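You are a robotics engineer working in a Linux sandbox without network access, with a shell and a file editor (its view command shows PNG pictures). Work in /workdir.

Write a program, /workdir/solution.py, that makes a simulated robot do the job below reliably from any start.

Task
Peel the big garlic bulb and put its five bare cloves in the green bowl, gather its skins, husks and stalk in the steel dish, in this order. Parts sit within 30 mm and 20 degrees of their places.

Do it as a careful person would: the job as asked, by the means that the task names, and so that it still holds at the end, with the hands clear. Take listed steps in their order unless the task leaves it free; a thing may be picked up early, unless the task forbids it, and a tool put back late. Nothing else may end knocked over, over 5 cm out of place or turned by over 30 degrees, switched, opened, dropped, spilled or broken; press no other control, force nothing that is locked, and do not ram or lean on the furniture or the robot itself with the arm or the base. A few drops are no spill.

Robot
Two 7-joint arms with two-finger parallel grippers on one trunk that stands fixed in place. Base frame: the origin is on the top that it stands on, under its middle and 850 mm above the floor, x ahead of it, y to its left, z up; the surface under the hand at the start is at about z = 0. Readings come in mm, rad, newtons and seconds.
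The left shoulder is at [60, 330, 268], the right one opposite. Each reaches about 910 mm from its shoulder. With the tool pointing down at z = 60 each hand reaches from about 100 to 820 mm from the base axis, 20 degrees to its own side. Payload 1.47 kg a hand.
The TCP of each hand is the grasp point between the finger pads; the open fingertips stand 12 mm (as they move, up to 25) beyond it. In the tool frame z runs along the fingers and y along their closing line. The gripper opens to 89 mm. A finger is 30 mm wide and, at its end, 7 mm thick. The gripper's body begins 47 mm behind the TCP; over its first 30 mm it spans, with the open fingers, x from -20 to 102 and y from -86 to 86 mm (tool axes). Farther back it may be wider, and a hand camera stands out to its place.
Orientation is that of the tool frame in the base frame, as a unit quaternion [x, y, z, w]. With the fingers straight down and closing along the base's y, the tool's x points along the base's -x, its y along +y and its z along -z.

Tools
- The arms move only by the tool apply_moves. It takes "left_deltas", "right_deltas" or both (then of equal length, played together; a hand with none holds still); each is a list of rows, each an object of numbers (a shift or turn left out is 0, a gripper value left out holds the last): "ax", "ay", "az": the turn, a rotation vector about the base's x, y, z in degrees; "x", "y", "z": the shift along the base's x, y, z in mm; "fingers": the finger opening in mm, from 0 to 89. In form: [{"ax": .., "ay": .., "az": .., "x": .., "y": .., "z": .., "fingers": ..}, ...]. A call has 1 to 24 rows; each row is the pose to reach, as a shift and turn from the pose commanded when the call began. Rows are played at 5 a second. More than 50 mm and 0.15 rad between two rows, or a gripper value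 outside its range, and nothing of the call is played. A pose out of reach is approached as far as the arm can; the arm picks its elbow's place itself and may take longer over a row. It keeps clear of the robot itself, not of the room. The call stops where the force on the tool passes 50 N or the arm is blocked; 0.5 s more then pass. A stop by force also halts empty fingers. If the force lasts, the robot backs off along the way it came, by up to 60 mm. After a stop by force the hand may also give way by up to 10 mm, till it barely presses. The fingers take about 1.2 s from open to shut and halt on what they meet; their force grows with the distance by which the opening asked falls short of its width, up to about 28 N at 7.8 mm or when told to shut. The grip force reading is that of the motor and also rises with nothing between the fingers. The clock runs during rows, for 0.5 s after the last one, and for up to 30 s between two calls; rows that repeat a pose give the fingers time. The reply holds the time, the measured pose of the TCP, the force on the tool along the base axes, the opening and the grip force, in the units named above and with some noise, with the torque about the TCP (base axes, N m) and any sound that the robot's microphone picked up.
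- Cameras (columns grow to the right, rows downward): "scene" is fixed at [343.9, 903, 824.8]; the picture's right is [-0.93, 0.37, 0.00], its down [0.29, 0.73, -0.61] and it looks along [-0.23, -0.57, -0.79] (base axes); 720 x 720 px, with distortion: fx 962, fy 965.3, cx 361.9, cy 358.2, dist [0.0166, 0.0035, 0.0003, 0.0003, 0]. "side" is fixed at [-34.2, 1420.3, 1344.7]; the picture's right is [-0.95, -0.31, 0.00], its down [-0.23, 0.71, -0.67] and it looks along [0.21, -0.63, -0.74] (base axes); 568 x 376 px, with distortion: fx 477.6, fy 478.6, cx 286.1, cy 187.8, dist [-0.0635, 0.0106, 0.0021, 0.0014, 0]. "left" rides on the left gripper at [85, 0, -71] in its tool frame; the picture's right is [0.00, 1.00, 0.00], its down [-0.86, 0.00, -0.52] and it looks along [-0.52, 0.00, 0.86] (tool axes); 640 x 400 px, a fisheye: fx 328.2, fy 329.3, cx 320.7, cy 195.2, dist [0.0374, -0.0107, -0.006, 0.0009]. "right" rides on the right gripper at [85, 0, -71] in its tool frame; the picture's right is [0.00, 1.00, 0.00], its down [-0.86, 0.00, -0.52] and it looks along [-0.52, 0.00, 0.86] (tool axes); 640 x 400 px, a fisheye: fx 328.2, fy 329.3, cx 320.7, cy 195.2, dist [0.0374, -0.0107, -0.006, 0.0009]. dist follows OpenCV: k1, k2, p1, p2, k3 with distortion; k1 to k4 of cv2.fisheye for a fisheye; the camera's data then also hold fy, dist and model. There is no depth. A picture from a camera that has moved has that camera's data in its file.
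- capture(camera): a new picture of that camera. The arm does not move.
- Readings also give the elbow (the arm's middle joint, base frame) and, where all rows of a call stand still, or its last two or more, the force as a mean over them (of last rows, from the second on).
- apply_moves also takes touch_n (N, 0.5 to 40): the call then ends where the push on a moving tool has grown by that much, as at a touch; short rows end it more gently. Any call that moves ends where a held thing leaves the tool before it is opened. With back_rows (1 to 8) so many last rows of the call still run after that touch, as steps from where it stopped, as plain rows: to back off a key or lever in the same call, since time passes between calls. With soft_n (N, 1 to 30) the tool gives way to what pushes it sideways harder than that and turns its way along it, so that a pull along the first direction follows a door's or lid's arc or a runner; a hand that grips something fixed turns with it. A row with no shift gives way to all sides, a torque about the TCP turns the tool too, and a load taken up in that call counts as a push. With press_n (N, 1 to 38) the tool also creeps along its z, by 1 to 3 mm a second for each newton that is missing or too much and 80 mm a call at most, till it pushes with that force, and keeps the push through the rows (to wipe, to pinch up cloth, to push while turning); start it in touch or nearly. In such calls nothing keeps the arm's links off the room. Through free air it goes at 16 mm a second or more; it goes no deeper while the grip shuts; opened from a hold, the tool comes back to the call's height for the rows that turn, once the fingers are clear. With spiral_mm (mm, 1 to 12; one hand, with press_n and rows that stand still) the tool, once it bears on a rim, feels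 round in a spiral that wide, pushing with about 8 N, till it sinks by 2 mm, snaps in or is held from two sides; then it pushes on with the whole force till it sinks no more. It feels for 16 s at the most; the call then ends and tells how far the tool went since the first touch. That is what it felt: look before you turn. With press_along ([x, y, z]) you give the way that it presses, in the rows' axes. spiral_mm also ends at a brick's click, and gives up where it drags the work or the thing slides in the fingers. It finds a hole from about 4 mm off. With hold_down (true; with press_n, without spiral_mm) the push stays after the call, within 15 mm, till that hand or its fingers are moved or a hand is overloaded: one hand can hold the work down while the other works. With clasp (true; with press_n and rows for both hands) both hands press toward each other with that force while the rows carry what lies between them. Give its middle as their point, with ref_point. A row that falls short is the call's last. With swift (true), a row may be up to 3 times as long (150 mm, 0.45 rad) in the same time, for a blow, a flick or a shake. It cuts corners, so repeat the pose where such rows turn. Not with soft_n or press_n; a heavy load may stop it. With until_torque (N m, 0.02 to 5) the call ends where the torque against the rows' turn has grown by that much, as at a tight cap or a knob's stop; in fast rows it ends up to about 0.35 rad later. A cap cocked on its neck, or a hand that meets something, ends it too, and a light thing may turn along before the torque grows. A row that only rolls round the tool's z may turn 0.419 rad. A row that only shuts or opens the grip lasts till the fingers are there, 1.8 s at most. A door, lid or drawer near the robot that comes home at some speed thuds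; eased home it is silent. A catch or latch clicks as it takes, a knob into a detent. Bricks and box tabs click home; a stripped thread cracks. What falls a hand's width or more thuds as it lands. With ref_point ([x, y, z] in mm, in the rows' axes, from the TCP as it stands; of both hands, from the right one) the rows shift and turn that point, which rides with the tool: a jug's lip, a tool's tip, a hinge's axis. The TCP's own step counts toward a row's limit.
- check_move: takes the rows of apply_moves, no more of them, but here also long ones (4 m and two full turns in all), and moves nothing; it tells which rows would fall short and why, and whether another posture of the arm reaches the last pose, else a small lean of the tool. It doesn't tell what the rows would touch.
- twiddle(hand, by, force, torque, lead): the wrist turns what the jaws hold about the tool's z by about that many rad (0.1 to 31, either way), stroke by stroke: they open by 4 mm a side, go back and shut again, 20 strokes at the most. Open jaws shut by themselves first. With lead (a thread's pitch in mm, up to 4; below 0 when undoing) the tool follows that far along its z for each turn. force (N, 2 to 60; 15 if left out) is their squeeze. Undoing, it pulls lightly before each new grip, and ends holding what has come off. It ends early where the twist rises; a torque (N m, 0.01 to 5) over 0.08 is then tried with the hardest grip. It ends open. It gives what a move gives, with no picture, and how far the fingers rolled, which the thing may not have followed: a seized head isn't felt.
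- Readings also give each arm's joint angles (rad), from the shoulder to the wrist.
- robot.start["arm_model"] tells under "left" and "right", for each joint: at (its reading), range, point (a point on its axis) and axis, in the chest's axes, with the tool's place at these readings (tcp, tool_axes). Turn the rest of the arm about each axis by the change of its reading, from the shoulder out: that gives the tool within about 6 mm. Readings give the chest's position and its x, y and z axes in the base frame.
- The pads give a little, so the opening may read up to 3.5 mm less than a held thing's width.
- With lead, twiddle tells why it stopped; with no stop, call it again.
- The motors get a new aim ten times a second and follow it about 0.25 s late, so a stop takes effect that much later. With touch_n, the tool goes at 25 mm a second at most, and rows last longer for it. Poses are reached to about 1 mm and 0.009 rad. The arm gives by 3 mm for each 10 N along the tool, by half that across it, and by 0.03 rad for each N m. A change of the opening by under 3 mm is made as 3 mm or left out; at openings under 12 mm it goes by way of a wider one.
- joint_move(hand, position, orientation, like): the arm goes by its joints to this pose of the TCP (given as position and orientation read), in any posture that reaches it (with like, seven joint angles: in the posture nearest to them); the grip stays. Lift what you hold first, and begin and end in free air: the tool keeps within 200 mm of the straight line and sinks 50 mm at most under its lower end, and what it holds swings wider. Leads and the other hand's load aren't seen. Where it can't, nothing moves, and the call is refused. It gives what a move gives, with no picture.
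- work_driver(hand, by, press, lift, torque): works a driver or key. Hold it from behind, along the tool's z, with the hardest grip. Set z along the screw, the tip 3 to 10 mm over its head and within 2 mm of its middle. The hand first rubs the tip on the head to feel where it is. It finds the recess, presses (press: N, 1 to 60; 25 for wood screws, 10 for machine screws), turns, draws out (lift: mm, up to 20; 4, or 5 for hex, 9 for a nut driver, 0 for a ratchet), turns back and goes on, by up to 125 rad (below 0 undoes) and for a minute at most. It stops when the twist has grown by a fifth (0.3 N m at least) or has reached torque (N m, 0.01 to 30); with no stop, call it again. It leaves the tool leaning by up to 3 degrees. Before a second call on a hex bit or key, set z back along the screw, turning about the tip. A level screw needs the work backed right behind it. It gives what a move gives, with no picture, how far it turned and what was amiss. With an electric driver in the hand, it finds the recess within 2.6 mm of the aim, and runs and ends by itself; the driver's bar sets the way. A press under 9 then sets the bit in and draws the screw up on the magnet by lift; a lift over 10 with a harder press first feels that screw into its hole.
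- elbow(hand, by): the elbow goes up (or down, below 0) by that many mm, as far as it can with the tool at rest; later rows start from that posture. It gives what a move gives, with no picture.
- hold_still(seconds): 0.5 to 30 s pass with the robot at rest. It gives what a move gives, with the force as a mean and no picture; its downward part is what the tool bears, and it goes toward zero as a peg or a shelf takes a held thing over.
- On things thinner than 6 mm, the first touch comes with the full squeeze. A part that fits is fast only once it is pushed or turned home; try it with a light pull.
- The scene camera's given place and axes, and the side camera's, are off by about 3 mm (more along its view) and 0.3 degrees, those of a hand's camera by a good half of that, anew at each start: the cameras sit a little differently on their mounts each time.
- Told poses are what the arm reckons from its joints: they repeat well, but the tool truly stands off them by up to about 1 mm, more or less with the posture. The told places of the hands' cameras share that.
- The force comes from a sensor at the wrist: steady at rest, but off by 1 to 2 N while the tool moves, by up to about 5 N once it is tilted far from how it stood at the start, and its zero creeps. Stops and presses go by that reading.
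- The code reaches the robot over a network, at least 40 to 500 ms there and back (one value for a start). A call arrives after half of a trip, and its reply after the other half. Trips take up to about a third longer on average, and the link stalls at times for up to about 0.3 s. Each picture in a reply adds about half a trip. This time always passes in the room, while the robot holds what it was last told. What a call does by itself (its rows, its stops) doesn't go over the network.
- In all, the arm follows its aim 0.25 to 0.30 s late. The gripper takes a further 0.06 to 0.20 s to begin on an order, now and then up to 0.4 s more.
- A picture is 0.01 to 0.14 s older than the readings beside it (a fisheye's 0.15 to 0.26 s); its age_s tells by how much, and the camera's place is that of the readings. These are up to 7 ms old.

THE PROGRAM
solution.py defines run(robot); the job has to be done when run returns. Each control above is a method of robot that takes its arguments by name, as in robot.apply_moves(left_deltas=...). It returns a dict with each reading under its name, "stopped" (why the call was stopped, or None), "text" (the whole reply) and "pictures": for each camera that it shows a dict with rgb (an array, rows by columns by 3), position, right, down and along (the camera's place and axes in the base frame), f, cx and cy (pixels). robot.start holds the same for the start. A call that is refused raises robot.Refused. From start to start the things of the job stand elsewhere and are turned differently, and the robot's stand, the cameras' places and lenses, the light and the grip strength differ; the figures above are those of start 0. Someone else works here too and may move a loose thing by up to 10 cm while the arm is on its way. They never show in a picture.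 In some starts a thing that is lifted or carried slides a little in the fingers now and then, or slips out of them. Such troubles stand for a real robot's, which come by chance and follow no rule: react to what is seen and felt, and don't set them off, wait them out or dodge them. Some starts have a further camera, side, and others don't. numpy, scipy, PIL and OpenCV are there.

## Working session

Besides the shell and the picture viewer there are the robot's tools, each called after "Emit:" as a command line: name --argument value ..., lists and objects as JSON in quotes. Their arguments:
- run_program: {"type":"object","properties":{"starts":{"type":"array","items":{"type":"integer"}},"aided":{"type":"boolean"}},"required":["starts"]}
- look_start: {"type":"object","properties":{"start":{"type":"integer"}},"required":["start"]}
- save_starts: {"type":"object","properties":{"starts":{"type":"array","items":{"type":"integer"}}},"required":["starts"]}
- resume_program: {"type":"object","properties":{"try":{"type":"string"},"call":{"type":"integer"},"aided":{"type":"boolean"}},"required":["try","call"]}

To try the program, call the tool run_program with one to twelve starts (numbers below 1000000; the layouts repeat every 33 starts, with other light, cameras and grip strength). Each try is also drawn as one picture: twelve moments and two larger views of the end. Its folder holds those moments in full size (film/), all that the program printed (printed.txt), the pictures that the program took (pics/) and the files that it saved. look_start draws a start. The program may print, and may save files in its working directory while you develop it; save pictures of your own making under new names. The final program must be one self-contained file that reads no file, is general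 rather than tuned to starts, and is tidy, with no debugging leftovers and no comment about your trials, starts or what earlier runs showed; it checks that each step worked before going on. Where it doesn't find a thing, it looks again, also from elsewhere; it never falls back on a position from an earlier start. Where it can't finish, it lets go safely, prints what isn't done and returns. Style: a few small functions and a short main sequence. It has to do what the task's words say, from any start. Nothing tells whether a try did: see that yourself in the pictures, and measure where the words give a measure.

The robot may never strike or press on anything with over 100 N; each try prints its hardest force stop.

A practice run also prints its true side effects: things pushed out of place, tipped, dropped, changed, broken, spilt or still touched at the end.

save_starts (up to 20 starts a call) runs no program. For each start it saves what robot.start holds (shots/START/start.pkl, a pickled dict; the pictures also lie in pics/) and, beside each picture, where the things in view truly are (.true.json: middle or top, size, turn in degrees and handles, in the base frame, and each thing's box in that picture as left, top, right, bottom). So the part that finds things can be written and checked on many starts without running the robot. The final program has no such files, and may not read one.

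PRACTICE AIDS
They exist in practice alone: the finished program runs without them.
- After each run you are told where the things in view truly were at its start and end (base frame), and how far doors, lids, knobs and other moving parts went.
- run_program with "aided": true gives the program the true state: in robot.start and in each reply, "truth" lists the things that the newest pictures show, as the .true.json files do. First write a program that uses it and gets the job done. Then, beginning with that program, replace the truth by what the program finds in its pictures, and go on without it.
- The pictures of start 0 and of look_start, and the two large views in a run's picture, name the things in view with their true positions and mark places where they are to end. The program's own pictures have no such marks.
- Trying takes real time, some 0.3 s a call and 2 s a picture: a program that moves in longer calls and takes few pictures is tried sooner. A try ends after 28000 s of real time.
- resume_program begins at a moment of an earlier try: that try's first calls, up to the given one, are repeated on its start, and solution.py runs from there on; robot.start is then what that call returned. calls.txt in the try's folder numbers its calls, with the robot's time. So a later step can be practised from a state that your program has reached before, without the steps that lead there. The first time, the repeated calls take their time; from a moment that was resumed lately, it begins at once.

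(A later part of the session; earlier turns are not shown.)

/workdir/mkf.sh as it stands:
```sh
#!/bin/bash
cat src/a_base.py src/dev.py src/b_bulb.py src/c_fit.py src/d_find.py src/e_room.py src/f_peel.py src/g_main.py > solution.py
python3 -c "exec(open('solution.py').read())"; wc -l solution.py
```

Emit:
run_program --starts '[13201,13204,13207,13210,13213,13216,13219,13222,13225,13228,13231,13202]'

```text
start 13201: the program ran to its end; ended at 1668 s after 898 calls; force stops 0; side effects: none; picture: runs/127_start13201/film.png
truly, at the start (base frame, mm): bowl middle [272.0, -340.0, 34.0], turned -83.0 degrees; steel dish middle [206.0, 88.0, 30.0], turned -23.0 degrees; purple garlic husk middle [206.0, -183.0, 38.0], turned -101.0 degrees; purple garlic husk middle [218.0, -169.0, 38.0], turned -101.0 degrees; purple garlic husk middle [212.0, -152.0, 38.0], turned -101.0 degrees; purple garlic husk middle [190.0, -151.0, 38.0], turned -101.0 degrees; purple garlic husk middle [185.0, -176.0, 38.0], turned -101.0 degrees; big garlic skin middle [199.0, -182.0, 32.0], turned -101.0 degrees; big garlic skin middle [205.0, -151.0, 32.0], turned -101.0 degrees; big garlic stalk middle [202.0, -166.0, 52.0], turned -101.0 degrees
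truly, at the end (base frame, mm): bowl middle [272.0, -340.0, 34.0], turned -83.0 degrees; big garlic clove middle [298.0, -346.0, 15.0], turned -88.0 degrees; big garlic clove middle [271.0, -351.0, 10.0], turned 90.0 degrees; big garlic clove middle [250.0, -337.0, 15.0], turned 24.0 degrees; big garlic clove middle [284.0, -329.0, 16.0], turned -121.0 degrees; big garlic clove middle [277.0, -323.0, 13.0], turned -125.0 degrees; steel dish middle [212.0, -1.0, 30.0], turned -20.0 degrees; purple garlic husk middle [246.0, 29.0, 16.0], turned 87.0 degrees; purple garlic husk middle [248.0, -59.0, 14.0], turned 110.0 degrees; purple garlic husk middle [152.0, -14.0, 9.0], turned 29.0 degrees; purple garlic husk middle [216.0, -47.0, 14.0], turned 130.0 degrees; purple garlic husk middle [175.0, 38.0, 17.0], turned -31.0 degrees; big garlic skin middle [263.0, -22.0, 19.0], turned 8.0 degrees; big garlic skin middle [213.0, 37.0, 19.0], turned -59.0 degrees; big garlic stalk middle [228.0, -10.0, 11.0], turned -50.0 degrees; garlic bulb middle [251.0, 655.0, 27.0], turned -80.0 degrees

start 13204: the program ran to its end; ended at 1352 s after 783 calls; force stops 0; side effects: none; picture: runs/127_start13204/film.png
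truly, at the start (base frame, mm): bowl middle [264.0, 214.0, 34.0], turned -145.0 degrees; big garlic clove middle [219.0, 17.0, 26.0], turned 73.0 degrees; steel dish middle [251.0, -204.0, 30.0], turned 128.0 degrees; purple garlic husk middle [231.0, 30.0, 38.0], turned 73.0 degrees; purple garlic husk middle [218.0, 17.0, 38.0], turned 73.0 degrees; purple garlic husk middle [222.0, 0.0, 38.0], turned 73.0 degrees; purple garlic husk middle [244.0, -4.0, 38.0], turned 73.0 degrees; purple garlic husk middle [251.0, 21.0, 38.0], turned 73.0 degrees; big garlic skin middle [238.0, 28.0, 32.0], turned 73.0 degrees; big garlic skin middle [229.0, -2.0, 32.0], turned 73.0 degrees; big garlic stalk middle [233.0, 13.0, 52.0], turned 73.0 degrees; little garlic board middle [233.0, 13.0, 4.0], turned 73.0 degrees
truly, at the end (base frame, mm): bowl middle [264.0, 214.0, 34.0], turned -145.0 degrees; big garlic clove middle [284.0, 228.0, 15.0], turned -131.0 degrees; big garlic clove middle [242.0, 214.0, 11.0], turned 100.0 degrees; big garlic clove middle [275.0, 211.0, 13.0], turned -178.0 degrees; big garlic clove middle [269.0, 197.0, 15.0], turned -174.0 degrees; big garlic clove middle [251.0, 236.0, 13.0], turned 158.0 degrees; steel dish middle [251.0, -204.0, 30.0], turned 128.0 degrees; purple garlic husk middle [247.0, -169.0, 15.0], turned -25.0 degrees; purple garlic husk middle [271.0, -183.0, 13.0], turned 160.0 degrees; purple garlic husk middle [247.0, -303.0, 22.0], turned 148.0 degrees; purple garlic husk middle [193.0, -205.0, 14.0], turned 163.0 degrees; purple garlic husk middle [229.0, -228.0, 17.0], turned -55.0 degrees; big garlic skin middle [287.0, -258.0, 19.0], turned -62.0 degrees; big garlic skin middle [208.0, -150.0, 24.0], turned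 -64.0 degrees; big garlic stalk middle [286.0, -228.0, 11.0], turned -58.0 degrees; garlic bulb middle [111.0, -761.0, 27.0], turned 99.0 degrees
truly, parts that move: right pantry cupboard door turns from 0 (shut) to 90 (open) degrees: 0 at the start, 0 to 0 on the way, 0 at the end

start 13207: the program ran to its end; ended at 1432 s after 888 calls; force stops 0; side effects: none; picture: runs/127_start13207/film.png
truly, at the start (base frame, mm): bowl middle [285.0, -271.0, 34.0], turned 165.0 degrees; steel dish middle [250.0, 228.0, 30.0], turned 49.0 degrees; purple garlic husk middle [167.0, -41.0, 38.0], turned -76.0 degrees; purple garlic husk middle [173.0, -23.0, 38.0], turned -76.0 degrees; purple garlic husk middle [160.0, -10.0, 38.0], turned -76.0 degrees; purple garlic husk middle [139.0, -18.0, 38.0], turned -76.0 degrees; purple garlic husk middle [145.0, -43.0, 38.0], turned -76.0 degrees; big garlic skin middle [161.0, -43.0, 32.0], turned -76.0 degrees; big garlic skin middle [153.0, -12.0, 32.0], turned -76.0 degrees; big garlic stalk middle [157.0, -27.0, 52.0], turned -76.0 degrees; little garlic board middle [157.0, -27.0, 4.0], turned -76.0 degrees
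truly, at the end (base frame, mm): bowl middle [285.0, -271.0, 34.0], turned 165.0 degrees; big garlic clove middle [286.0, -285.0, 15.0], turned -85.0 degrees; big garlic clove middle [306.0, -265.0, 13.0], turned 123.0 degrees; big garlic clove middle [264.0, -273.0, 10.0], turned 122.0 degrees; big garlic clove middle [284.0, -262.0, 17.0], turned -44.0 degrees; big garlic clove middle [290.0, -244.0, 9.0], turned 120.0 degrees; steel dish middle [207.0, 184.0, 30.0], turned 49.0 degrees; purple garlic husk middle [196.0, 237.0, 16.0], turned -83.0 degrees; purple garlic husk middle [282.0, 173.0, 10.0], turned -59.0 degrees; purple garlic husk middle [251.0, 196.0, 15.0], turned 22.0 degrees; purple garlic husk middle [147.0, 160.0, 16.0], turned 33.0 degrees; purple garlic husk middle [191.0, 212.0, 14.0], turned 43.0 degrees; big garlic skin middle [188.0, 157.0, 19.0], turned 26.0 degrees; big garlic skin middle [231.0, 247.0, 25.0], turned -116.0 degrees; big garlic stalk middle [233.0, 187.0, 11.0], turned 33.0 degrees; garlic bulb middle [250.0, 731.0, 27.0], turned -111.0 degrees

start 13210: the program ran to its end; ended at 1238 s after 782 calls; force stops 0; side effects: none; picture: runs/127_start13210/film.png
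truly, at the start (base frame, mm): bowl middle [230.0, -452.0, 34.0], turned 130.0 degrees; steel dish middle [217.0, 84.0, 30.0], turned -79.0 degrees; purple garlic husk middle [216.0, -237.0, 38.0], turned -121.0 degrees; purple garlic husk middle [233.0, -228.0, 38.0], turned -121.0 degrees; purple garlic husk middle [233.0, -209.0, 38.0], turned -121.0 degrees; purple garlic husk middle [212.0, -201.0, 38.0], turned -121.0 degrees; purple garlic husk middle [199.0, -223.0, 38.0], turned -121.0 degrees; big garlic skin middle [210.0, -233.0, 32.0], turned -121.0 degrees; big garlic skin middle [226.0, -206.0, 32.0], turned -121.0 degrees; big garlic stalk middle [218.0, -219.0, 52.0], turned -121.0 degrees
truly, at the end (base frame, mm): bowl middle [230.0, -452.0, 34.0], turned 130.0 degrees; big garlic clove middle [258.0, -450.0, 14.0], turned -112.0 degrees; big garlic clove middle [221.0, -433.0, 15.0], turned 125.0 degrees; big garlic clove middle [201.0, -439.0, 16.0], turned 112.0 degrees; big garlic clove middle [252.0, -474.0, 18.0], turned -5.0 degrees; big garlic clove middle [228.0, -464.0, 16.0], turned 11.0 degrees; steel dish middle [217.0, 84.0, 30.0], turned -79.0 degrees; purple garlic husk middle [186.0, 86.0, 15.0], turned 53.0 degrees; purple garlic husk middle [251.0, 118.0, 13.0], turned -157.0 degrees; purple garlic husk middle [254.0, 95.0, 15.0], turned 65.0 degrees; purple garlic husk middle [193.0, 32.0, 17.0], turned -159.0 degrees; purple garlic husk middle [154.0, 103.0, 8.0], turned 38.0 degrees; big garlic skin middle [237.0, 56.0, 17.0], turned 50.0 degrees; big garlic skin middle [196.0, 127.0, 19.0], turned 48.0 degrees; big garlic stalk middle [232.0, 75.0, 12.0], turned 46.0 degrees; garlic bulb middle [262.0, 540.0, 27.0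], turned -76.0 degrees

start 13213: the program ran to its end; ended at 1236 s after 808 calls; force stops 0; side effects: none; picture: runs/127_start13213/film.png
truly, at the start (base frame, mm): bowl middle [247.0, -266.0, 34.0], turned 140.0 degrees; big garlic clove middle [145.0, 7.0, 26.0], turned -98.0 degrees; steel dish middle [244.0, 222.0, 30.0], turned -118.0 degrees; purple garlic husk middle [142.0, -23.0, 38.0], turned -98.0 degrees; purple garlic husk middle [153.0, -9.0, 38.0], turned -98.0 degrees; purple garlic husk middle [146.0, 8.0, 38.0], turned -98.0 degrees; purple garlic husk middle [124.0, 8.0, 38.0], turned -98.0 degrees; purple garlic husk middle [121.0, -18.0, 38.0], turned -98.0 degrees; big garlic skin middle [135.0, -22.0, 32.0], turned -98.0 degrees; big garlic skin middle [139.0, 9.0, 32.0], turned -98.0 degrees; big garlic stalk middle [137.0, -7.0, 52.0], turned -98.0 degrees; little garlic board middle [137.0, -7.0, 4.0], turned -98.0 degrees
truly, at the end (base frame, mm): bowl middle [247.0, -266.0, 34.0], turned 140.0 degrees; big garlic clove middle [239.0, -243.0, 11.0], turned -44.0 degrees; big garlic clove middle [270.0, -265.0, 10.0], turned -134.0 degrees; big garlic clove middle [251.0, -281.0, 15.0], turned -65.0 degrees; big garlic clove middle [234.0, -294.0, 18.0], turned -126.0 degrees; big garlic clove middle [228.0, -260.0, 13.0], turned 6.0 degrees; steel dish middle [244.0, 222.0, 30.0], turned -118.0 degrees; purple garlic husk middle [182.0, 194.0, 15.0], turned -121.0 degrees; purple garlic husk middle [200.0, 232.0, 13.0], turned -80.0 degrees; purple garlic husk middle [249.0, 214.0, 15.0], turned 66.0 degrees; purple garlic husk middle [277.0, 238.0, 17.0], turned 63.0 degrees; purple garlic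 husk middle [231.0, 268.0, 16.0], turned -135.0 degrees; big garlic skin middle [229.0, 176.0, 19.0], turned 14.0 degrees; big garlic skin middle [266.0, 288.0, 24.0], turned -89.0 degrees; big garlic stalk middle [240.0, 196.0, 11.0], turned 56.0 degrees; garlic bulb middle [285.0, 741.0, 27.0], turned -79.0 degrees

start 13216: the program ran to its end; ended at 1321 s after 809 calls; force stops 0; side effects: none; picture: runs/127_start13216/film.png
truly, at the start (base frame, mm): bowl middle [227.0, 394.0, 34.0], turned 20.0 degrees; steel dish middle [191.0, -39.0, 30.0], turned -96.0 degrees; purple garlic husk middle [176.0, 214.0, 38.0], turned 57.0 degrees; purple garlic husk middle [160.0, 206.0, 38.0], turned 57.0 degrees; purple garlic husk middle [159.0, 187.0, 38.0], turned 57.0 degrees; purple garlic husk middle [179.0, 178.0, 38.0], turned 57.0 degrees; purple garlic husk middle [193.0, 200.0, 38.0], turned 57.0 degrees; big garlic skin middle [182.0, 210.0, 32.0], turned 57.0 degrees; big garlic skin middle [165.0, 184.0, 32.0], turned 57.0 degrees; big garlic stalk middle [173.0, 197.0, 52.0], turned 57.0 degrees
truly, at the end (base frame, mm): bowl middle [227.0, 394.0, 34.0], turned 20.0 degrees; big garlic clove middle [241.0, 411.0, 13.0], turned -85.0 degrees; big garlic clove middle [220.0, 398.0, 13.0], turned -91.0 degrees; big garlic clove middle [232.0, 384.0, 29.0], turned 85.0 degrees; big garlic clove middle [251.0, 383.0, 15.0], turned -60.0 degrees; big garlic clove middle [223.0, 379.0, 9.0], turned 30.0 degrees; steel dish middle [191.0, -39.0, 30.0], turned -96.0 degrees; purple garlic husk middle [154.0, -72.0, 15.0], turned 135.0 degrees; purple garlic husk middle [230.0, -37.0, 14.0], turned -37.0 degrees; purple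 garlic husk middle [233.0, 18.0, 15.0], turned 123.0 degrees; purple garlic husk middle [160.0, 16.0, 17.0], turned 131.0 degrees; purple garlic husk middle [151.0, -32.0, 17.0], turned 168.0 degrees; big garlic skin middle [158.0, -106.0, 19.0], turned -128.0 degrees; big garlic skin middle [192.0, 0.0, 24.0], turned -20.0 degrees; big garlic stalk middle [205.0, -54.0, 11.0], turned 159.0 degrees; garlic bulb middle [151.0, -551.0, 27.0], turned 79.0 degrees
truly, parts that move: left pantry cupboard door turns from 0 (shut) to 90 (open) degrees: 0 at the start, 0 to 0 on the way, 0 at the end; right pantry cupboard door turns from 0 (shut) to 90 (open) degrees: 0 at the start, 0 to 0 on the way, 0 at the end

start 13219: the program ran to its end; ended at 1912 s after 973 calls; force stops 0; side effects: none; picture: runs/127_start13219/film.png
truly, at the start (base frame, mm): bowl middle [341.0, 126.0, 34.0], turned -14.0 degrees; big garlic clove middle [207.0, 303.0, 26.0], turned -96.0 degrees; steel dish middle [118.0, 529.0, 30.0], turned -118.0 degrees; purple garlic husk middle [227.0, 297.0, 38.0], turned -95.0 degrees; purple garlic husk middle [238.0, 312.0, 38.0], turned -95.0 degrees; purple garlic husk middle [230.0, 328.0, 38.0], turned -95.0 degrees; purple garlic husk middle [208.0, 328.0, 38.0], turned -96.0 degrees; purple garlic husk middle [206.0, 302.0, 38.0], turned -96.0 degrees; big garlic skin middle [220.0, 298.0, 32.0], turned -96.0 degrees; big garlic skin middle [223.0, 329.0, 32.0], turned -96.0 degrees; big garlic stalk middle [222.0, 313.0, 52.0], turned -96.0 degrees; little garlic board middle [222.0, 313.0, 4.0], turned -96.0 degrees
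truly, at the end (base frame, mm): bowl middle [341.0, 126.0, 34.0], turned -14.0 degrees; big garlic clove middle [349.0, 159.0, 12.0], turned -10.0 degrees; big garlic clove middle [351.0, 129.0, 15.0], turned -171.0 degrees; big garlic clove middle [355.0, 97.0, 12.0], turned -88.0 degrees; big garlic clove middle [317.0, 134.0, 17.0], turned -178.0 degrees; big garlic clove middle [310.0, 107.0, 17.0], turned 118.0 degrees; steel dish middle [118.0, 529.0, 30.0], turned -118.0 degrees; purple garlic husk middle [123.0, 558.0, 15.0], turned 45.0 degrees; purple garlic husk middle [166.0, 546.0, 13.0], turned 40.0 degrees; purple garlic husk middle [156.0, 517.0, 12.0], turned -80.0 degrees; purple garlic husk middle [117.0, 530.0, 16.0], turned -157.0 degrees; purple garlic husk middle [85.0, 507.0, 16.0], turned -36.0 degrees; big garlic skin middle [77.0, 472.0, 19.0], turned -179.0 degrees; big garlic skin middle [95.0, 574.0, 22.0], turned -20.0 degrees; big garlic stalk middle [124.0, 515.0, 11.0], turned -13.0 degrees; mortar middle [248.0, -612.0, 45.0], turned -90.0 degrees

start 13222: the program ran to its end; ended at 1357 s after 823 calls; force stops 0; side effects: none; picture: runs/127_start13222/film.png
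truly, at the start (base frame, mm): bowl middle [191.0, -39.0, 34.0], turned -167.0 degrees; steel dish middle [272.0, 490.0, 30.0], turned -128.0 degrees; purple garlic husk middle [224.0, 174.0, 38.0], turned -119.0 degrees; purple garlic husk middle [240.0, 183.0, 38.0], turned -119.0 degrees; purple garlic husk middle [239.0, 201.0, 38.0], turned -119.0 degrees; purple garlic husk middle [219.0, 209.0, 38.0], turned -119.0 degrees; purple garlic husk middle [206.0, 187.0, 38.0], turned -119.0 degrees; big garlic skin middle [218.0, 177.0, 32.0], turned -119.0 degrees; big garlic skin middle [233.0, 205.0, 32.0], turned -119.0 degrees; big garlic stalk middle [226.0, 191.0, 52.0], turned -119.0 degrees; little garlic board middle [226.0, 191.0, 4.0], turned -119.0 degrees
truly, at the end (base frame, mm): bowl middle [191.0, -39.0, 34.0], turned -167.0 degrees; big garlic clove middle [222.0, -49.0, 11.0], turned 176.0 degrees; big garlic clove middle [212.0, -16.0, 15.0], turned 113.0 degrees; big garlic clove middle [199.0, -36.0, 15.0], turned -91.0 degrees; big garlic clove middle [176.0, -55.0, 13.0], turned 137.0 degrees; big garlic clove middle [200.0, -65.0, 9.0], turned 3.0 degrees; steel dish middle [272.0, 490.0, 30.0], turned -128.0 degrees; purple garlic husk middle [230.0, 508.0, 9.0], turned -13.0 degrees; purple garlic husk middle [279.0, 553.0, 14.0], turned 142.0 degrees; purple garlic husk middle [304.0, 464.0, 15.0], turned 107.0 degrees; purple garlic husk middle [348.0, 512.0, 16.0], turned 122.0 degrees; purple garlic husk middle [240.0, 524.0, 14.0], turned 107.0 degrees; big garlic skin middle [253.0, 450.0, 19.0], turned -42.0 degrees; big garlic skin middle [309.0, 507.0, 17.0], turned 111.0 degrees; big garlic stalk middle [273.0, 465.0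, 18.0], turned -52.0 degrees; little garlic board middle [226.0, 191.0, 4.0], turned -119.0 degrees

start 13225: the program ran to its end; ended at 1743 s after 993 calls; force stops 1, the hardest at 50 N; side effects: none; picture: runs/127_start13225/film.png
truly, at the start (base frame, mm): bowl middle [196.0, -142.0, 34.0], turned 159.0 degrees; steel dish middle [243.0, -562.0, 30.0], turned 157.0 degrees; purple garlic husk middle [238.0, -316.0, 38.0], turned 56.0 degrees; purple garlic husk middle [221.0, -324.0, 38.0], turned 56.0 degrees; purple garlic husk middle [221.0, -342.0, 38.0], turned 56.0 degrees; purple garlic husk middle [240.0, -352.0, 38.0], turned 56.0 degrees; purple garlic husk middle [255.0, -331.0, 38.0], turned 56.0 degrees; big garlic skin middle [244.0, -320.0, 32.0], turned 56.0 degrees; big garlic skin middle [226.0, -346.0, 32.0], turned 56.0 degrees; big garlic stalk middle [235.0, -333.0, 52.0], turned 56.0 degrees; little garlic board middle [235.0, -333.0, 4.0], turned 56.0 degrees
truly, at the end (base frame, mm): bowl middle [196.0, -142.0, 34.0], turned 159.0 degrees; big garlic clove middle [213.0, -134.0, 15.0], turned -154.0 degrees; big garlic clove middle [201.0, -166.0, 14.0], turned -26.0 degrees; big garlic clove middle [192.0, -144.0, 19.0], turned 14.0 degrees; big garlic clove middle [181.0, -120.0, 14.0], turned -127.0 degrees; big garlic clove middle [171.0, -155.0, 9.0], turned -37.0 degrees; steel dish middle [243.0, -562.0, 30.0], turned 157.0 degrees; purple garlic husk middle [259.0, -530.0, 15.0], turned -126.0 degrees; purple garlic husk middle [218.0, -586.0, 13.0], turned -36.0 degrees; purple garlic husk middle [204.0, -543.0, 15.0], turned -167.0 degrees; purple garlic husk middle [238.0, -630.0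, 8.0], turned -116.0 degrees; purple garlic husk middle [224.0, -599.0, 9.0], turned -177.0 degrees; big garlic skin middle [266.0, -584.0, 19.0], turned -168.0 degrees; big garlic skin middle [183.0, -539.0, 21.0], turned 164.0 degrees; big garlic stalk middle [221.0, -503.0, 11.0], turned -142.0 degrees; ramekin middle [400.0, 560.0, 23.0], turned 90.0 degrees
Not known to be in the dish: 1 husk(s).

start 13228: the program ran to its end; ended at 1749 s after 996 calls; force stops 0; side effects: none; picture: runs/127_start13228/film.png
truly, at the start (base frame, mm): bowl middle [418.0, -215.0, 34.0], turned 68.0 degrees; steel dish middle [188.0, 121.0, 30.0], turned -82.0 degrees; purple garlic husk middle [221.0, -125.0, 38.0], turned -93.0 degrees; purple garlic husk middle [232.0, -109.0, 38.0], turned -93.0 degrees; purple garlic husk middle [223.0, -93.0, 38.0], turned -93.0 degrees; purple garlic husk middle [201.0, -95.0, 38.0], turned -93.0 degrees; purple garlic husk middle [200.0, -121.0, 38.0], turned -93.0 degrees; big garlic skin middle [214.0, -124.0, 32.0], turned -93.0 degrees; big garlic skin middle [216.0, -93.0, 32.0], turned -93.0 degrees; big garlic stalk middle [215.0, -109.0, 52.0], turned -93.0 degrees; little garlic board middle [215.0, -109.0, 4.0], turned -93.0 degrees
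truly, at the end (base frame, mm): bowl middle [418.0, -215.0, 34.0], turned 68.0 degrees; big garlic clove middle [445.0, -219.0, 11.0], turned -176.0 degrees; big garlic clove middle [417.0, -226.0, 20.0], turned 66.0 degrees; big garlic clove middle [398.0, -210.0, 10.0], turned 163.0 degrees; big garlic clove middle [425.0, -240.0, 14.0], turned -69.0 degrees; big garlic clove middle [418.0, -197.0, 14.0], turned 146.0 degrees; steel dish middle [188.0, 121.0, 30.0], turned -82.0 degrees; purple garlic husk middle [161.0, 53.0, 12.0], turned 28.0 degrees; purple garlic husk middle [176.0, 163.0, 13.0], turned 40.0 degrees; purple garlic husk middle [154.0, 117.0, 15.0], turned -159.0 degrees; purple garlic husk middle [199.0, 154.0, 22.0], turned 71.0 degrees; purple garlic husk middle [206.0, 169.0, 7.0], turned -163.0 degrees; big garlic skin middle [203.0, 119.0, 23.0], turned -55.0 degrees; big garlic skin middle [208.0, 90.0, 19.0], turned -128.0 degrees; big garlic stalk middle [150.0, 166.0, 11.0], turned -142.0 degrees; garlic bulb middle [258.0, 629.0, 27.0], turned -94.0 degrees

start 13231: the program ran to its end; ended at 1634 s after 858 calls; force stops 0; side effects: none; picture: runs/127_start13231/film.png
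truly, at the start (base frame, mm): bowl middle [223.0, 0.0, 34.0], turned -45.0 degrees; steel dish middle [141.0, 585.0, 30.0], turned 46.0 degrees; purple garlic husk middle [226.0, 251.0, 38.0], turned -121.0 degrees; purple garlic husk middle [242.0, 260.0, 38.0], turned -121.0 degrees; purple garlic husk middle [242.0, 278.0, 38.0], turned -121.0 degrees; purple garlic husk middle [222.0, 287.0, 38.0], turned -121.0 degrees; purple garlic husk middle [209.0, 265.0, 38.0], turned -121.0 degrees; big garlic skin middle [220.0, 255.0, 32.0], turned -121.0 degrees; big garlic skin middle [236.0, 282.0, 32.0], turned -121.0 degrees; big garlic stalk middle [228.0, 268.0, 52.0], turned -121.0 degrees; little garlic board middle [228.0, 268.0, 4.0], turned -121.0 degrees
truly, at the end (base frame, mm): bowl middle [267.0, -35.0, 34.0], turned -40.0 degrees; big garlic clove middle [282.0, -34.0, 15.0], turned 18.0 degrees; big garlic clove middle [254.0, -15.0, 14.0], turned -97.0 degrees; big garlic clove middle [257.0, -50.0, 10.0], turned 68.0 degrees; big garlic clove middle [245.0, -32.0, 12.0], turned 109.0 degrees; big garlic clove middle [275.0, -58.0, 13.0], turned 55.0 degrees; steel dish middle [141.0, 585.0, 30.0], turned 46.0 degrees; purple garlic husk middle [117.0, 607.0, 15.0], turned -145.0 degrees; purple garlic husk middle [200.0, 589.0, 23.0], turned -23.0 degrees; purple garlic husk middle [169.0, 567.0, 12.0], turned -72.0 degrees; purple garlic husk middle [79.0, 538.0, 20.0], turned -17.0 degrees; purple garlic husk middle [153.0, 650.0, 17.0], turned 155.0 degrees; big garlic skin middle [124.0, 529.0, 27.0], turned -70.0 degrees; big garlic skin middle [188.0, 613.0, 19.0], turned 159.0 degrees; big garlic stalk middle [136.0, 579.0, 12.0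], turned -15.0 degrees; little garlic board middle [228.0, 268.0, 4.0], turned -121.0 degrees

start 13202: the program ran to its end; ended at 1602 s after 903 calls; force stops 0; side effects: none; picture: runs/127_start13202/film.png
truly, at the start (base frame, mm): bowl middle [65.0, 171.0, 34.0], turned -107.0 degrees; big garlic clove middle [149.0, -77.0, 26.0], turned 57.0 degrees; steel dish middle [239.0, -269.0, 30.0], turned 11.0 degrees; purple garlic husk middle [146.0, -43.0, 38.0], turned 57.0 degrees; purple garlic husk middle [130.0, -51.0, 38.0], turned 57.0 degrees; purple garlic husk middle [129.0, -69.0, 38.0], turned 57.0 degrees; purple garlic husk middle [149.0, -79.0, 38.0], turned 57.0 degrees; purple garlic husk middle [163.0, -57.0, 38.0], turned 57.0 degrees; big garlic skin middle [152.0, -46.0, 32.0], turned 57.0 degrees; big garlic skin middle [135.0, -73.0, 32.0], turned 57.0 degrees; big garlic stalk middle [144.0, -60.0, 52.0], turned 57.0 degrees
truly, at the end (base frame, mm): bowl middle [65.0, 171.0, 34.0], turned -107.0 degrees; big garlic clove middle [81.0, 147.0, 15.0], turned -3.0 degrees; big garlic clove middle [84.0, 188.0, 12.0], turned -67.0 degrees; big garlic clove middle [53.0, 181.0, 15.0], turned 25.0 degrees; big garlic clove middle [49.0, 155.0, 9.0], turned -137.0 degrees; big garlic clove middle [63.0, 133.0, 13.0], turned -48.0 degrees; steel dish middle [239.0, -269.0, 30.0], turned 11.0 degrees; purple garlic husk middle [190.0, -244.0, 12.0], turned 163.0 degrees; purple garlic husk middle [231.0, -227.0, 13.0], turned 130.0 degrees; purple garlic husk middle [246.0, -303.0, 12.0], turned -101.0 degrees; purple garlic husk middle [265.0, -245.0, 19.0], turned 68.0 degrees; purple garlic husk middle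 [323.0, -274.0, 23.0], turned 72.0 degrees; big garlic skin middle [189.0, -261.0, 18.0], turned 110.0 degrees; big garlic skin middle [270.0, -282.0, 19.0], turned 102.0 degrees; big garlic stalk middle [229.0, -262.0, 11.0], turned 130.0 degrees; ramekin middle [350.0, 810.0, 23.0], turned 90.0 degrees
```

```bash
cd /workdir; python3 - <<'E'
import numpy as np
R={
13201:((272,-340),(212,-1,-20),[(298,-346,15),(271,-351,10),(250,-337,15),(284,-329,16),(277,-323,13)],[(246,29,16),(248,-59,14),(152,-14,9),(216,-47,14),(175,38,17),(263,-22,19),(213,37,19),(228,-10,11)]),
13204:((264,214),(251,-204,128),[(284,228,15),(242,214,11),(275,211,13),(269,197,15),(251,236,13)],[(247,-169,15),(271,-183,13),(247,-303,22),(193,-205,14),(229,-228,17),(287,-258,19),(208,-150,24),(286,-228,11)]),
13207:((285,-271),(207,184,49),[(286,-285,15),(306,-265,13),(264,-273,10),(284,-262,17),(290,-244,9)],[(196,237,16),(282,173,10),(251,196,15),(147,160,16),(191,212,14),(188,157,19),(231,247,25),(233,187,11)]),
13210:((230,-452),(217,84,-79),[(258,-450,14),(221,-433,15),(201,-439,16),(252,-474,18),(228,-464,16)],[(186,86,15),(251,118,13),(254,95,15),(193,32,17),(154,103,8),(237,56,17),(196,127,19),(232,75,12)]),
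13213:((247,-266),(244,222,-118),[(239,-243,11),(270,-265,10),(251,-281,15),(234,-294,18),(228,-260,13)],[(182,194,15),(200,232,13),(249,214,15),(277,238,17),(231,268,16),(229,176,19),(266,288,24),(240,196,11)]),
13216:((227,394),(191,-39,-96),[(241,411,13),(220,398,13),(232,384,29),(251,383,15),(223,379,9)],[(154,-72,15),(230,-37,14),(233,18,15),(160,16,17),(151,-32,17),(158,-106,19),(192,0,24),(205,-54,11)]),
13219:((341,126),(118,529,-118),[(349,159,12),(351,129,15),(355,97,12),(317,134,17),(310,107,17)],[(123,558,15),(166,546,13),(156,517,12),(117,530,16),(85,507,16),(77,472,19),(95,574,22),(124,515,11)]),
13222:((191,-39),(272,490,-128),[(222,-49,11),(212,-16,15),(199,-36,15),(176,-55,13),(200,-65,9)],[(230,508,9),(279,553,14),(304,464,15),(348,512,16),(240,524,14),(253,450,19),(309,507,17),(273,465,18)]),
13225:((196,-142),(243,-562,157),[(213,-134,15),(201,-166,14),(192,-144,19),(181,-120,14),(171,-155,9)],[(259,-530,15),(218,-586,13),(204,-543,15),(238,-630,8),(224,-599,9),(266,-584,19),(183,-539,21),(221,-503,11)]),
13228:((418,-215),(188,121,-82),[(445,-219,11),(417,-226,20),(398,-210,10),(425,-240,14),(418,-197,14)],[(161,53,12),(176,163,13),(154,117,15),(199,154,22),(206,169,7),(203,119,23),(208,90,19),(150,166,11)]),
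13231:((267,-35),(141,585,46),[(282,-34,15),(254,-15,14),(257,-50,10),(245,-32,12),(275,-58,13)],[(117,607,15),(200,589,23),(169,567,12),(79,538,20),(153,650,17),(124,529,27),(188,613,19),(136,579,12)]),
13202:((65,171),(239,-269,11),[(81,147,15),(84,188,12),(53,181,15),(49,155,9),(63,133,13)],[(190,-244,12),(231,-227,13),(246,-303,12),(265,-245,19),(323,-274,23),(189,-261,18),(270,-282,19),(229,-262,11)]),
}
for s,(b,d,c,p) in R.items():
    c=np.array(c); p=np.array(p); a=np.radians(d[2]); q=(p[:,:2]-d[:2])@np.array([[np.cos(a),-np.sin(a)],[np.sin(a),np.cos(a)]])
    print(s,'clove r max %.0f z max %d'%(np.linalg.norm(c[:,:2]-b,axis=1).max(),c[:,2].max()),'| dish |x| %.0f |y| %.0f z max %d'%(*abs(q).max(0),p[:,2].max()))
E
head -5 runs/127_start13225/calls.txt; for d in runs/127_*; do echo $d $(grep -c thud $d/calls.txt) $(grep -c "left the tool" $d/calls.txt) $(cat $d/printed.txt); done; ls runs/127_start13225 runs/127_start13225/film; grep -n -i "stop\|force" runs/127_start13225/calls.txt | head
```

```text
13201 clove r max 27 z max 16 | dish |x| 55 |y| 42 z max 19
13204 clove r max 26 z max 15 | dish |x| 76 |y| 64 z max 24
13207 clove r max 27 z max 17 | dish |x| 63 |y| 64 z max 25
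13210 clove r max 32 z max 18 | dish |x| 46 |y| 58 z max 19
13213 clove r max 31 z max 18 | dish |x| 69 |y| 44 z max 24
13216 clove r max 26 z max 29 | dish |x| 70 |y| 41 z max 24
13219 clove r max 36 z max 17 | dish |x| 70 |y| 41 z max 22
13222 clove r max 33 z max 15 | dish |x| 64 |y| 46 z max 19
13225 clove r max 28 z max 19 | dish |x| 64 |y| 65 z max 21
13228 clove r max 27 z max 20 | dish |x| 64 |y| 36 z max 23
13231 clove r max 24 z max 15 | dish |x| 77 |y| 40 z max 27
13202 clove r max 38 z max 15 | dish |x| 82 |y| 43 z max 23
1 3.6 s joint_move
2 4.5 s apply_moves
3 8.0 s joint_move
4 9.6 s joint_move
5 11.4 s joint_move
runs/127_start13201 0 0
runs/127_start13202 0 0
runs/127_start13204 0 0
runs/127_start13207 0 0
runs/127_start13210 0 0
runs/127_start13213 0 0
runs/127_start13216 0 0
runs/127_start13219 0 0
runs/127_start13222 0 0
runs/127_start13225 0 0 Not known to be in the dish: 1 husk(s).
runs/127_start13228 0 0
runs/127_start13231 0 0
runs/127_start13225:
calls.txt
film
film.png
pics
printed.txt
solution.py

runs/127_start13225/film:
00_0s.png
01_66s.png
02_109s.png
03_182s.png
04_282s.png
05_438s.png
06_603s.png
07_828s.png
08_1023s.png
09_1264s.png
10_1475s.png
11_1743s.png
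```

View /workdir/runs/127_start13225/film.png

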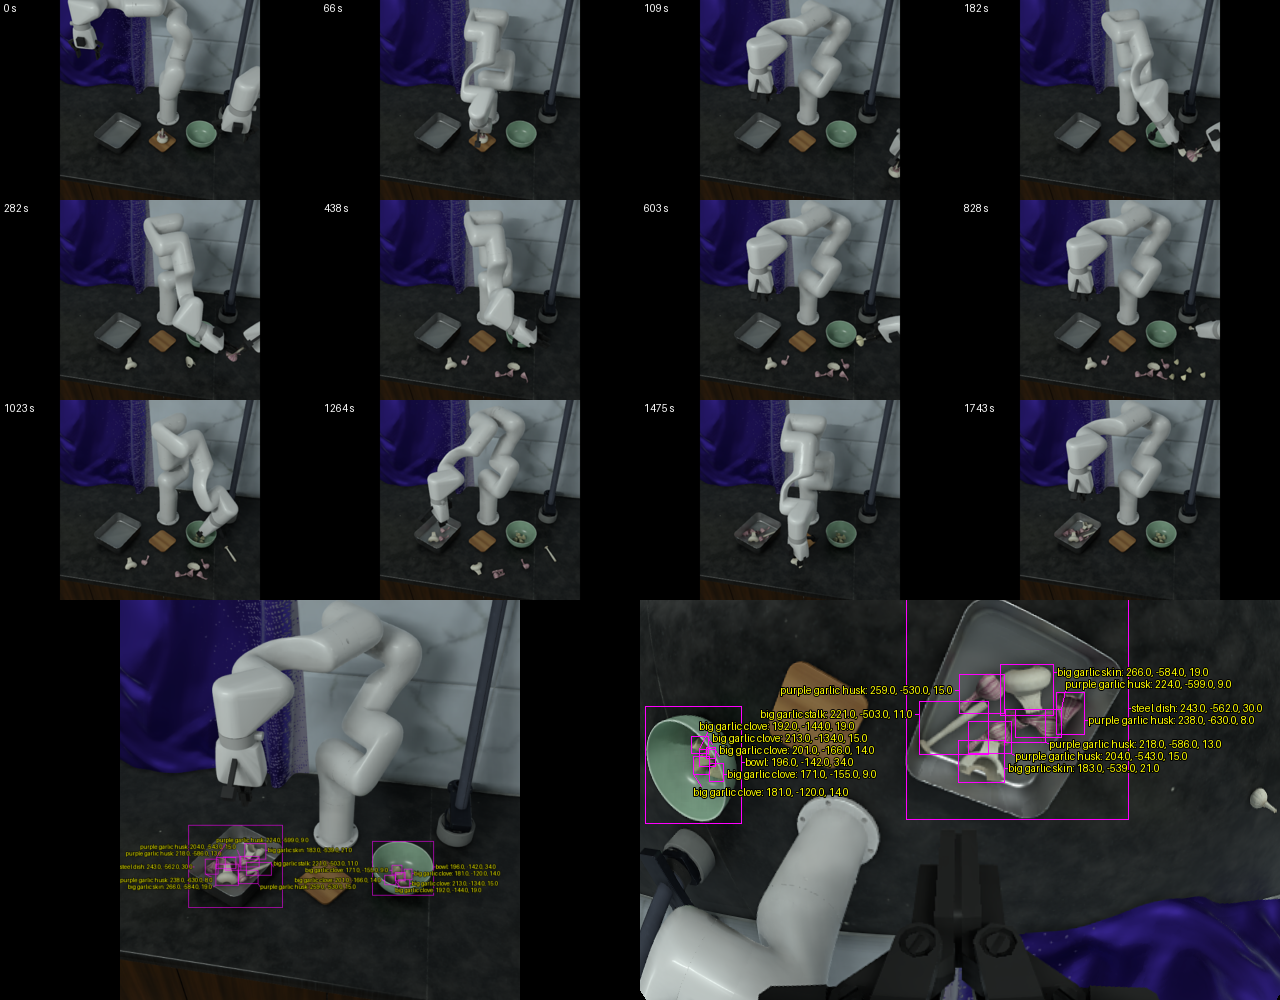

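```bash
cd /workdir; python3 - <<'E'
import cv2,glob,numpy as np
ims=[]
for d in sorted(glob.glob('runs/127_*')):
    f=sorted(glob.glob(d+'/film/*.png'))[-1]; im=cv2.imread(f); h,w=im.shape[:2]; s=480/max(h,w)
    im=cv2.resize(im,None,fx=s,fy=s,interpolation=cv2.INTER_AREA); o=np.zeros((480,480,3),np.uint8); o[:im.shape[0],:im.shape[1]]=im[:480,:480]
    cv2.putText(o,d[-5:],(4,18),0,0.6,(0,255,255),2); ims.append(o)
cv2.imwrite('out/ends127.png',np.vstack([np.hstack(ims[i:i+4]) for i in range(0,12,4)]))
E
ls runs/127_start13225/pics | head -4; cat runs/127_start13225/pics/$(ls runs/127_start13225/pics | grep json | sed -n 9p)
```

```text
000_left.json
000_left.png
000_right.json
000_right.png
{"position": [387.8, -252.8, 246.5], "right": [0.7919, -0.4898, -0.3647], "down": [-0.1606, -0.7432, 0.6495], "along": [-0.5892, -0.4558, -0.6672], "f": 328.2, "cx": 320.7, "cy": 195.2, "fy": 329.3, "dist": [0.0374, -0.0107, -0.006, 0.0009], "model": "fisheye", "age_s": 0.207}
```

View /workdir/out/ends127.png

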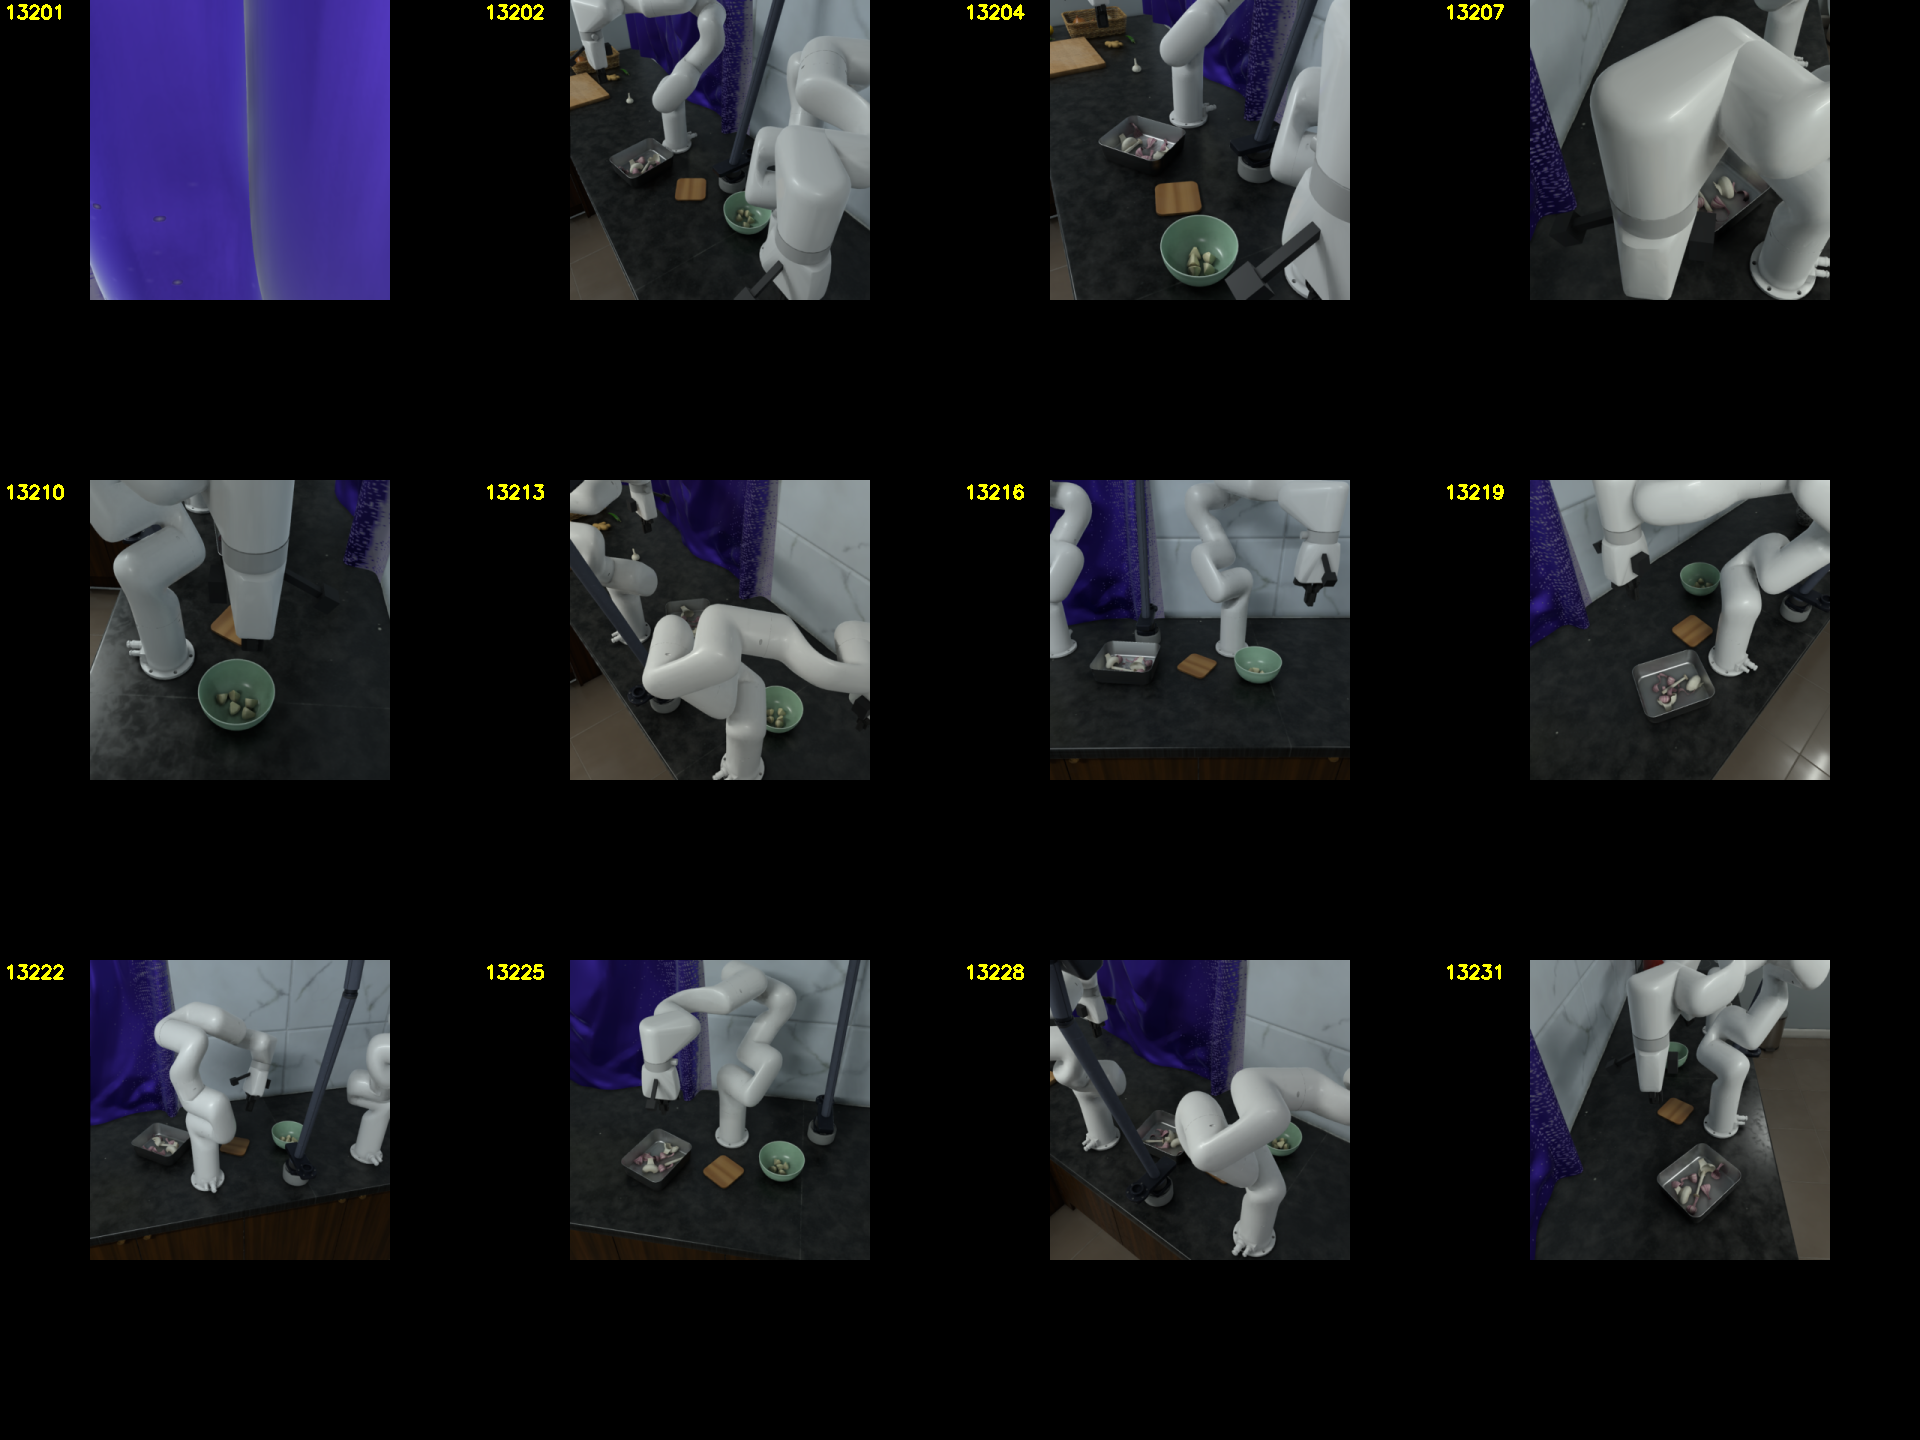

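```bash
cd /workdir; ./mkf.sh
```

```text
1456 solution.py
```

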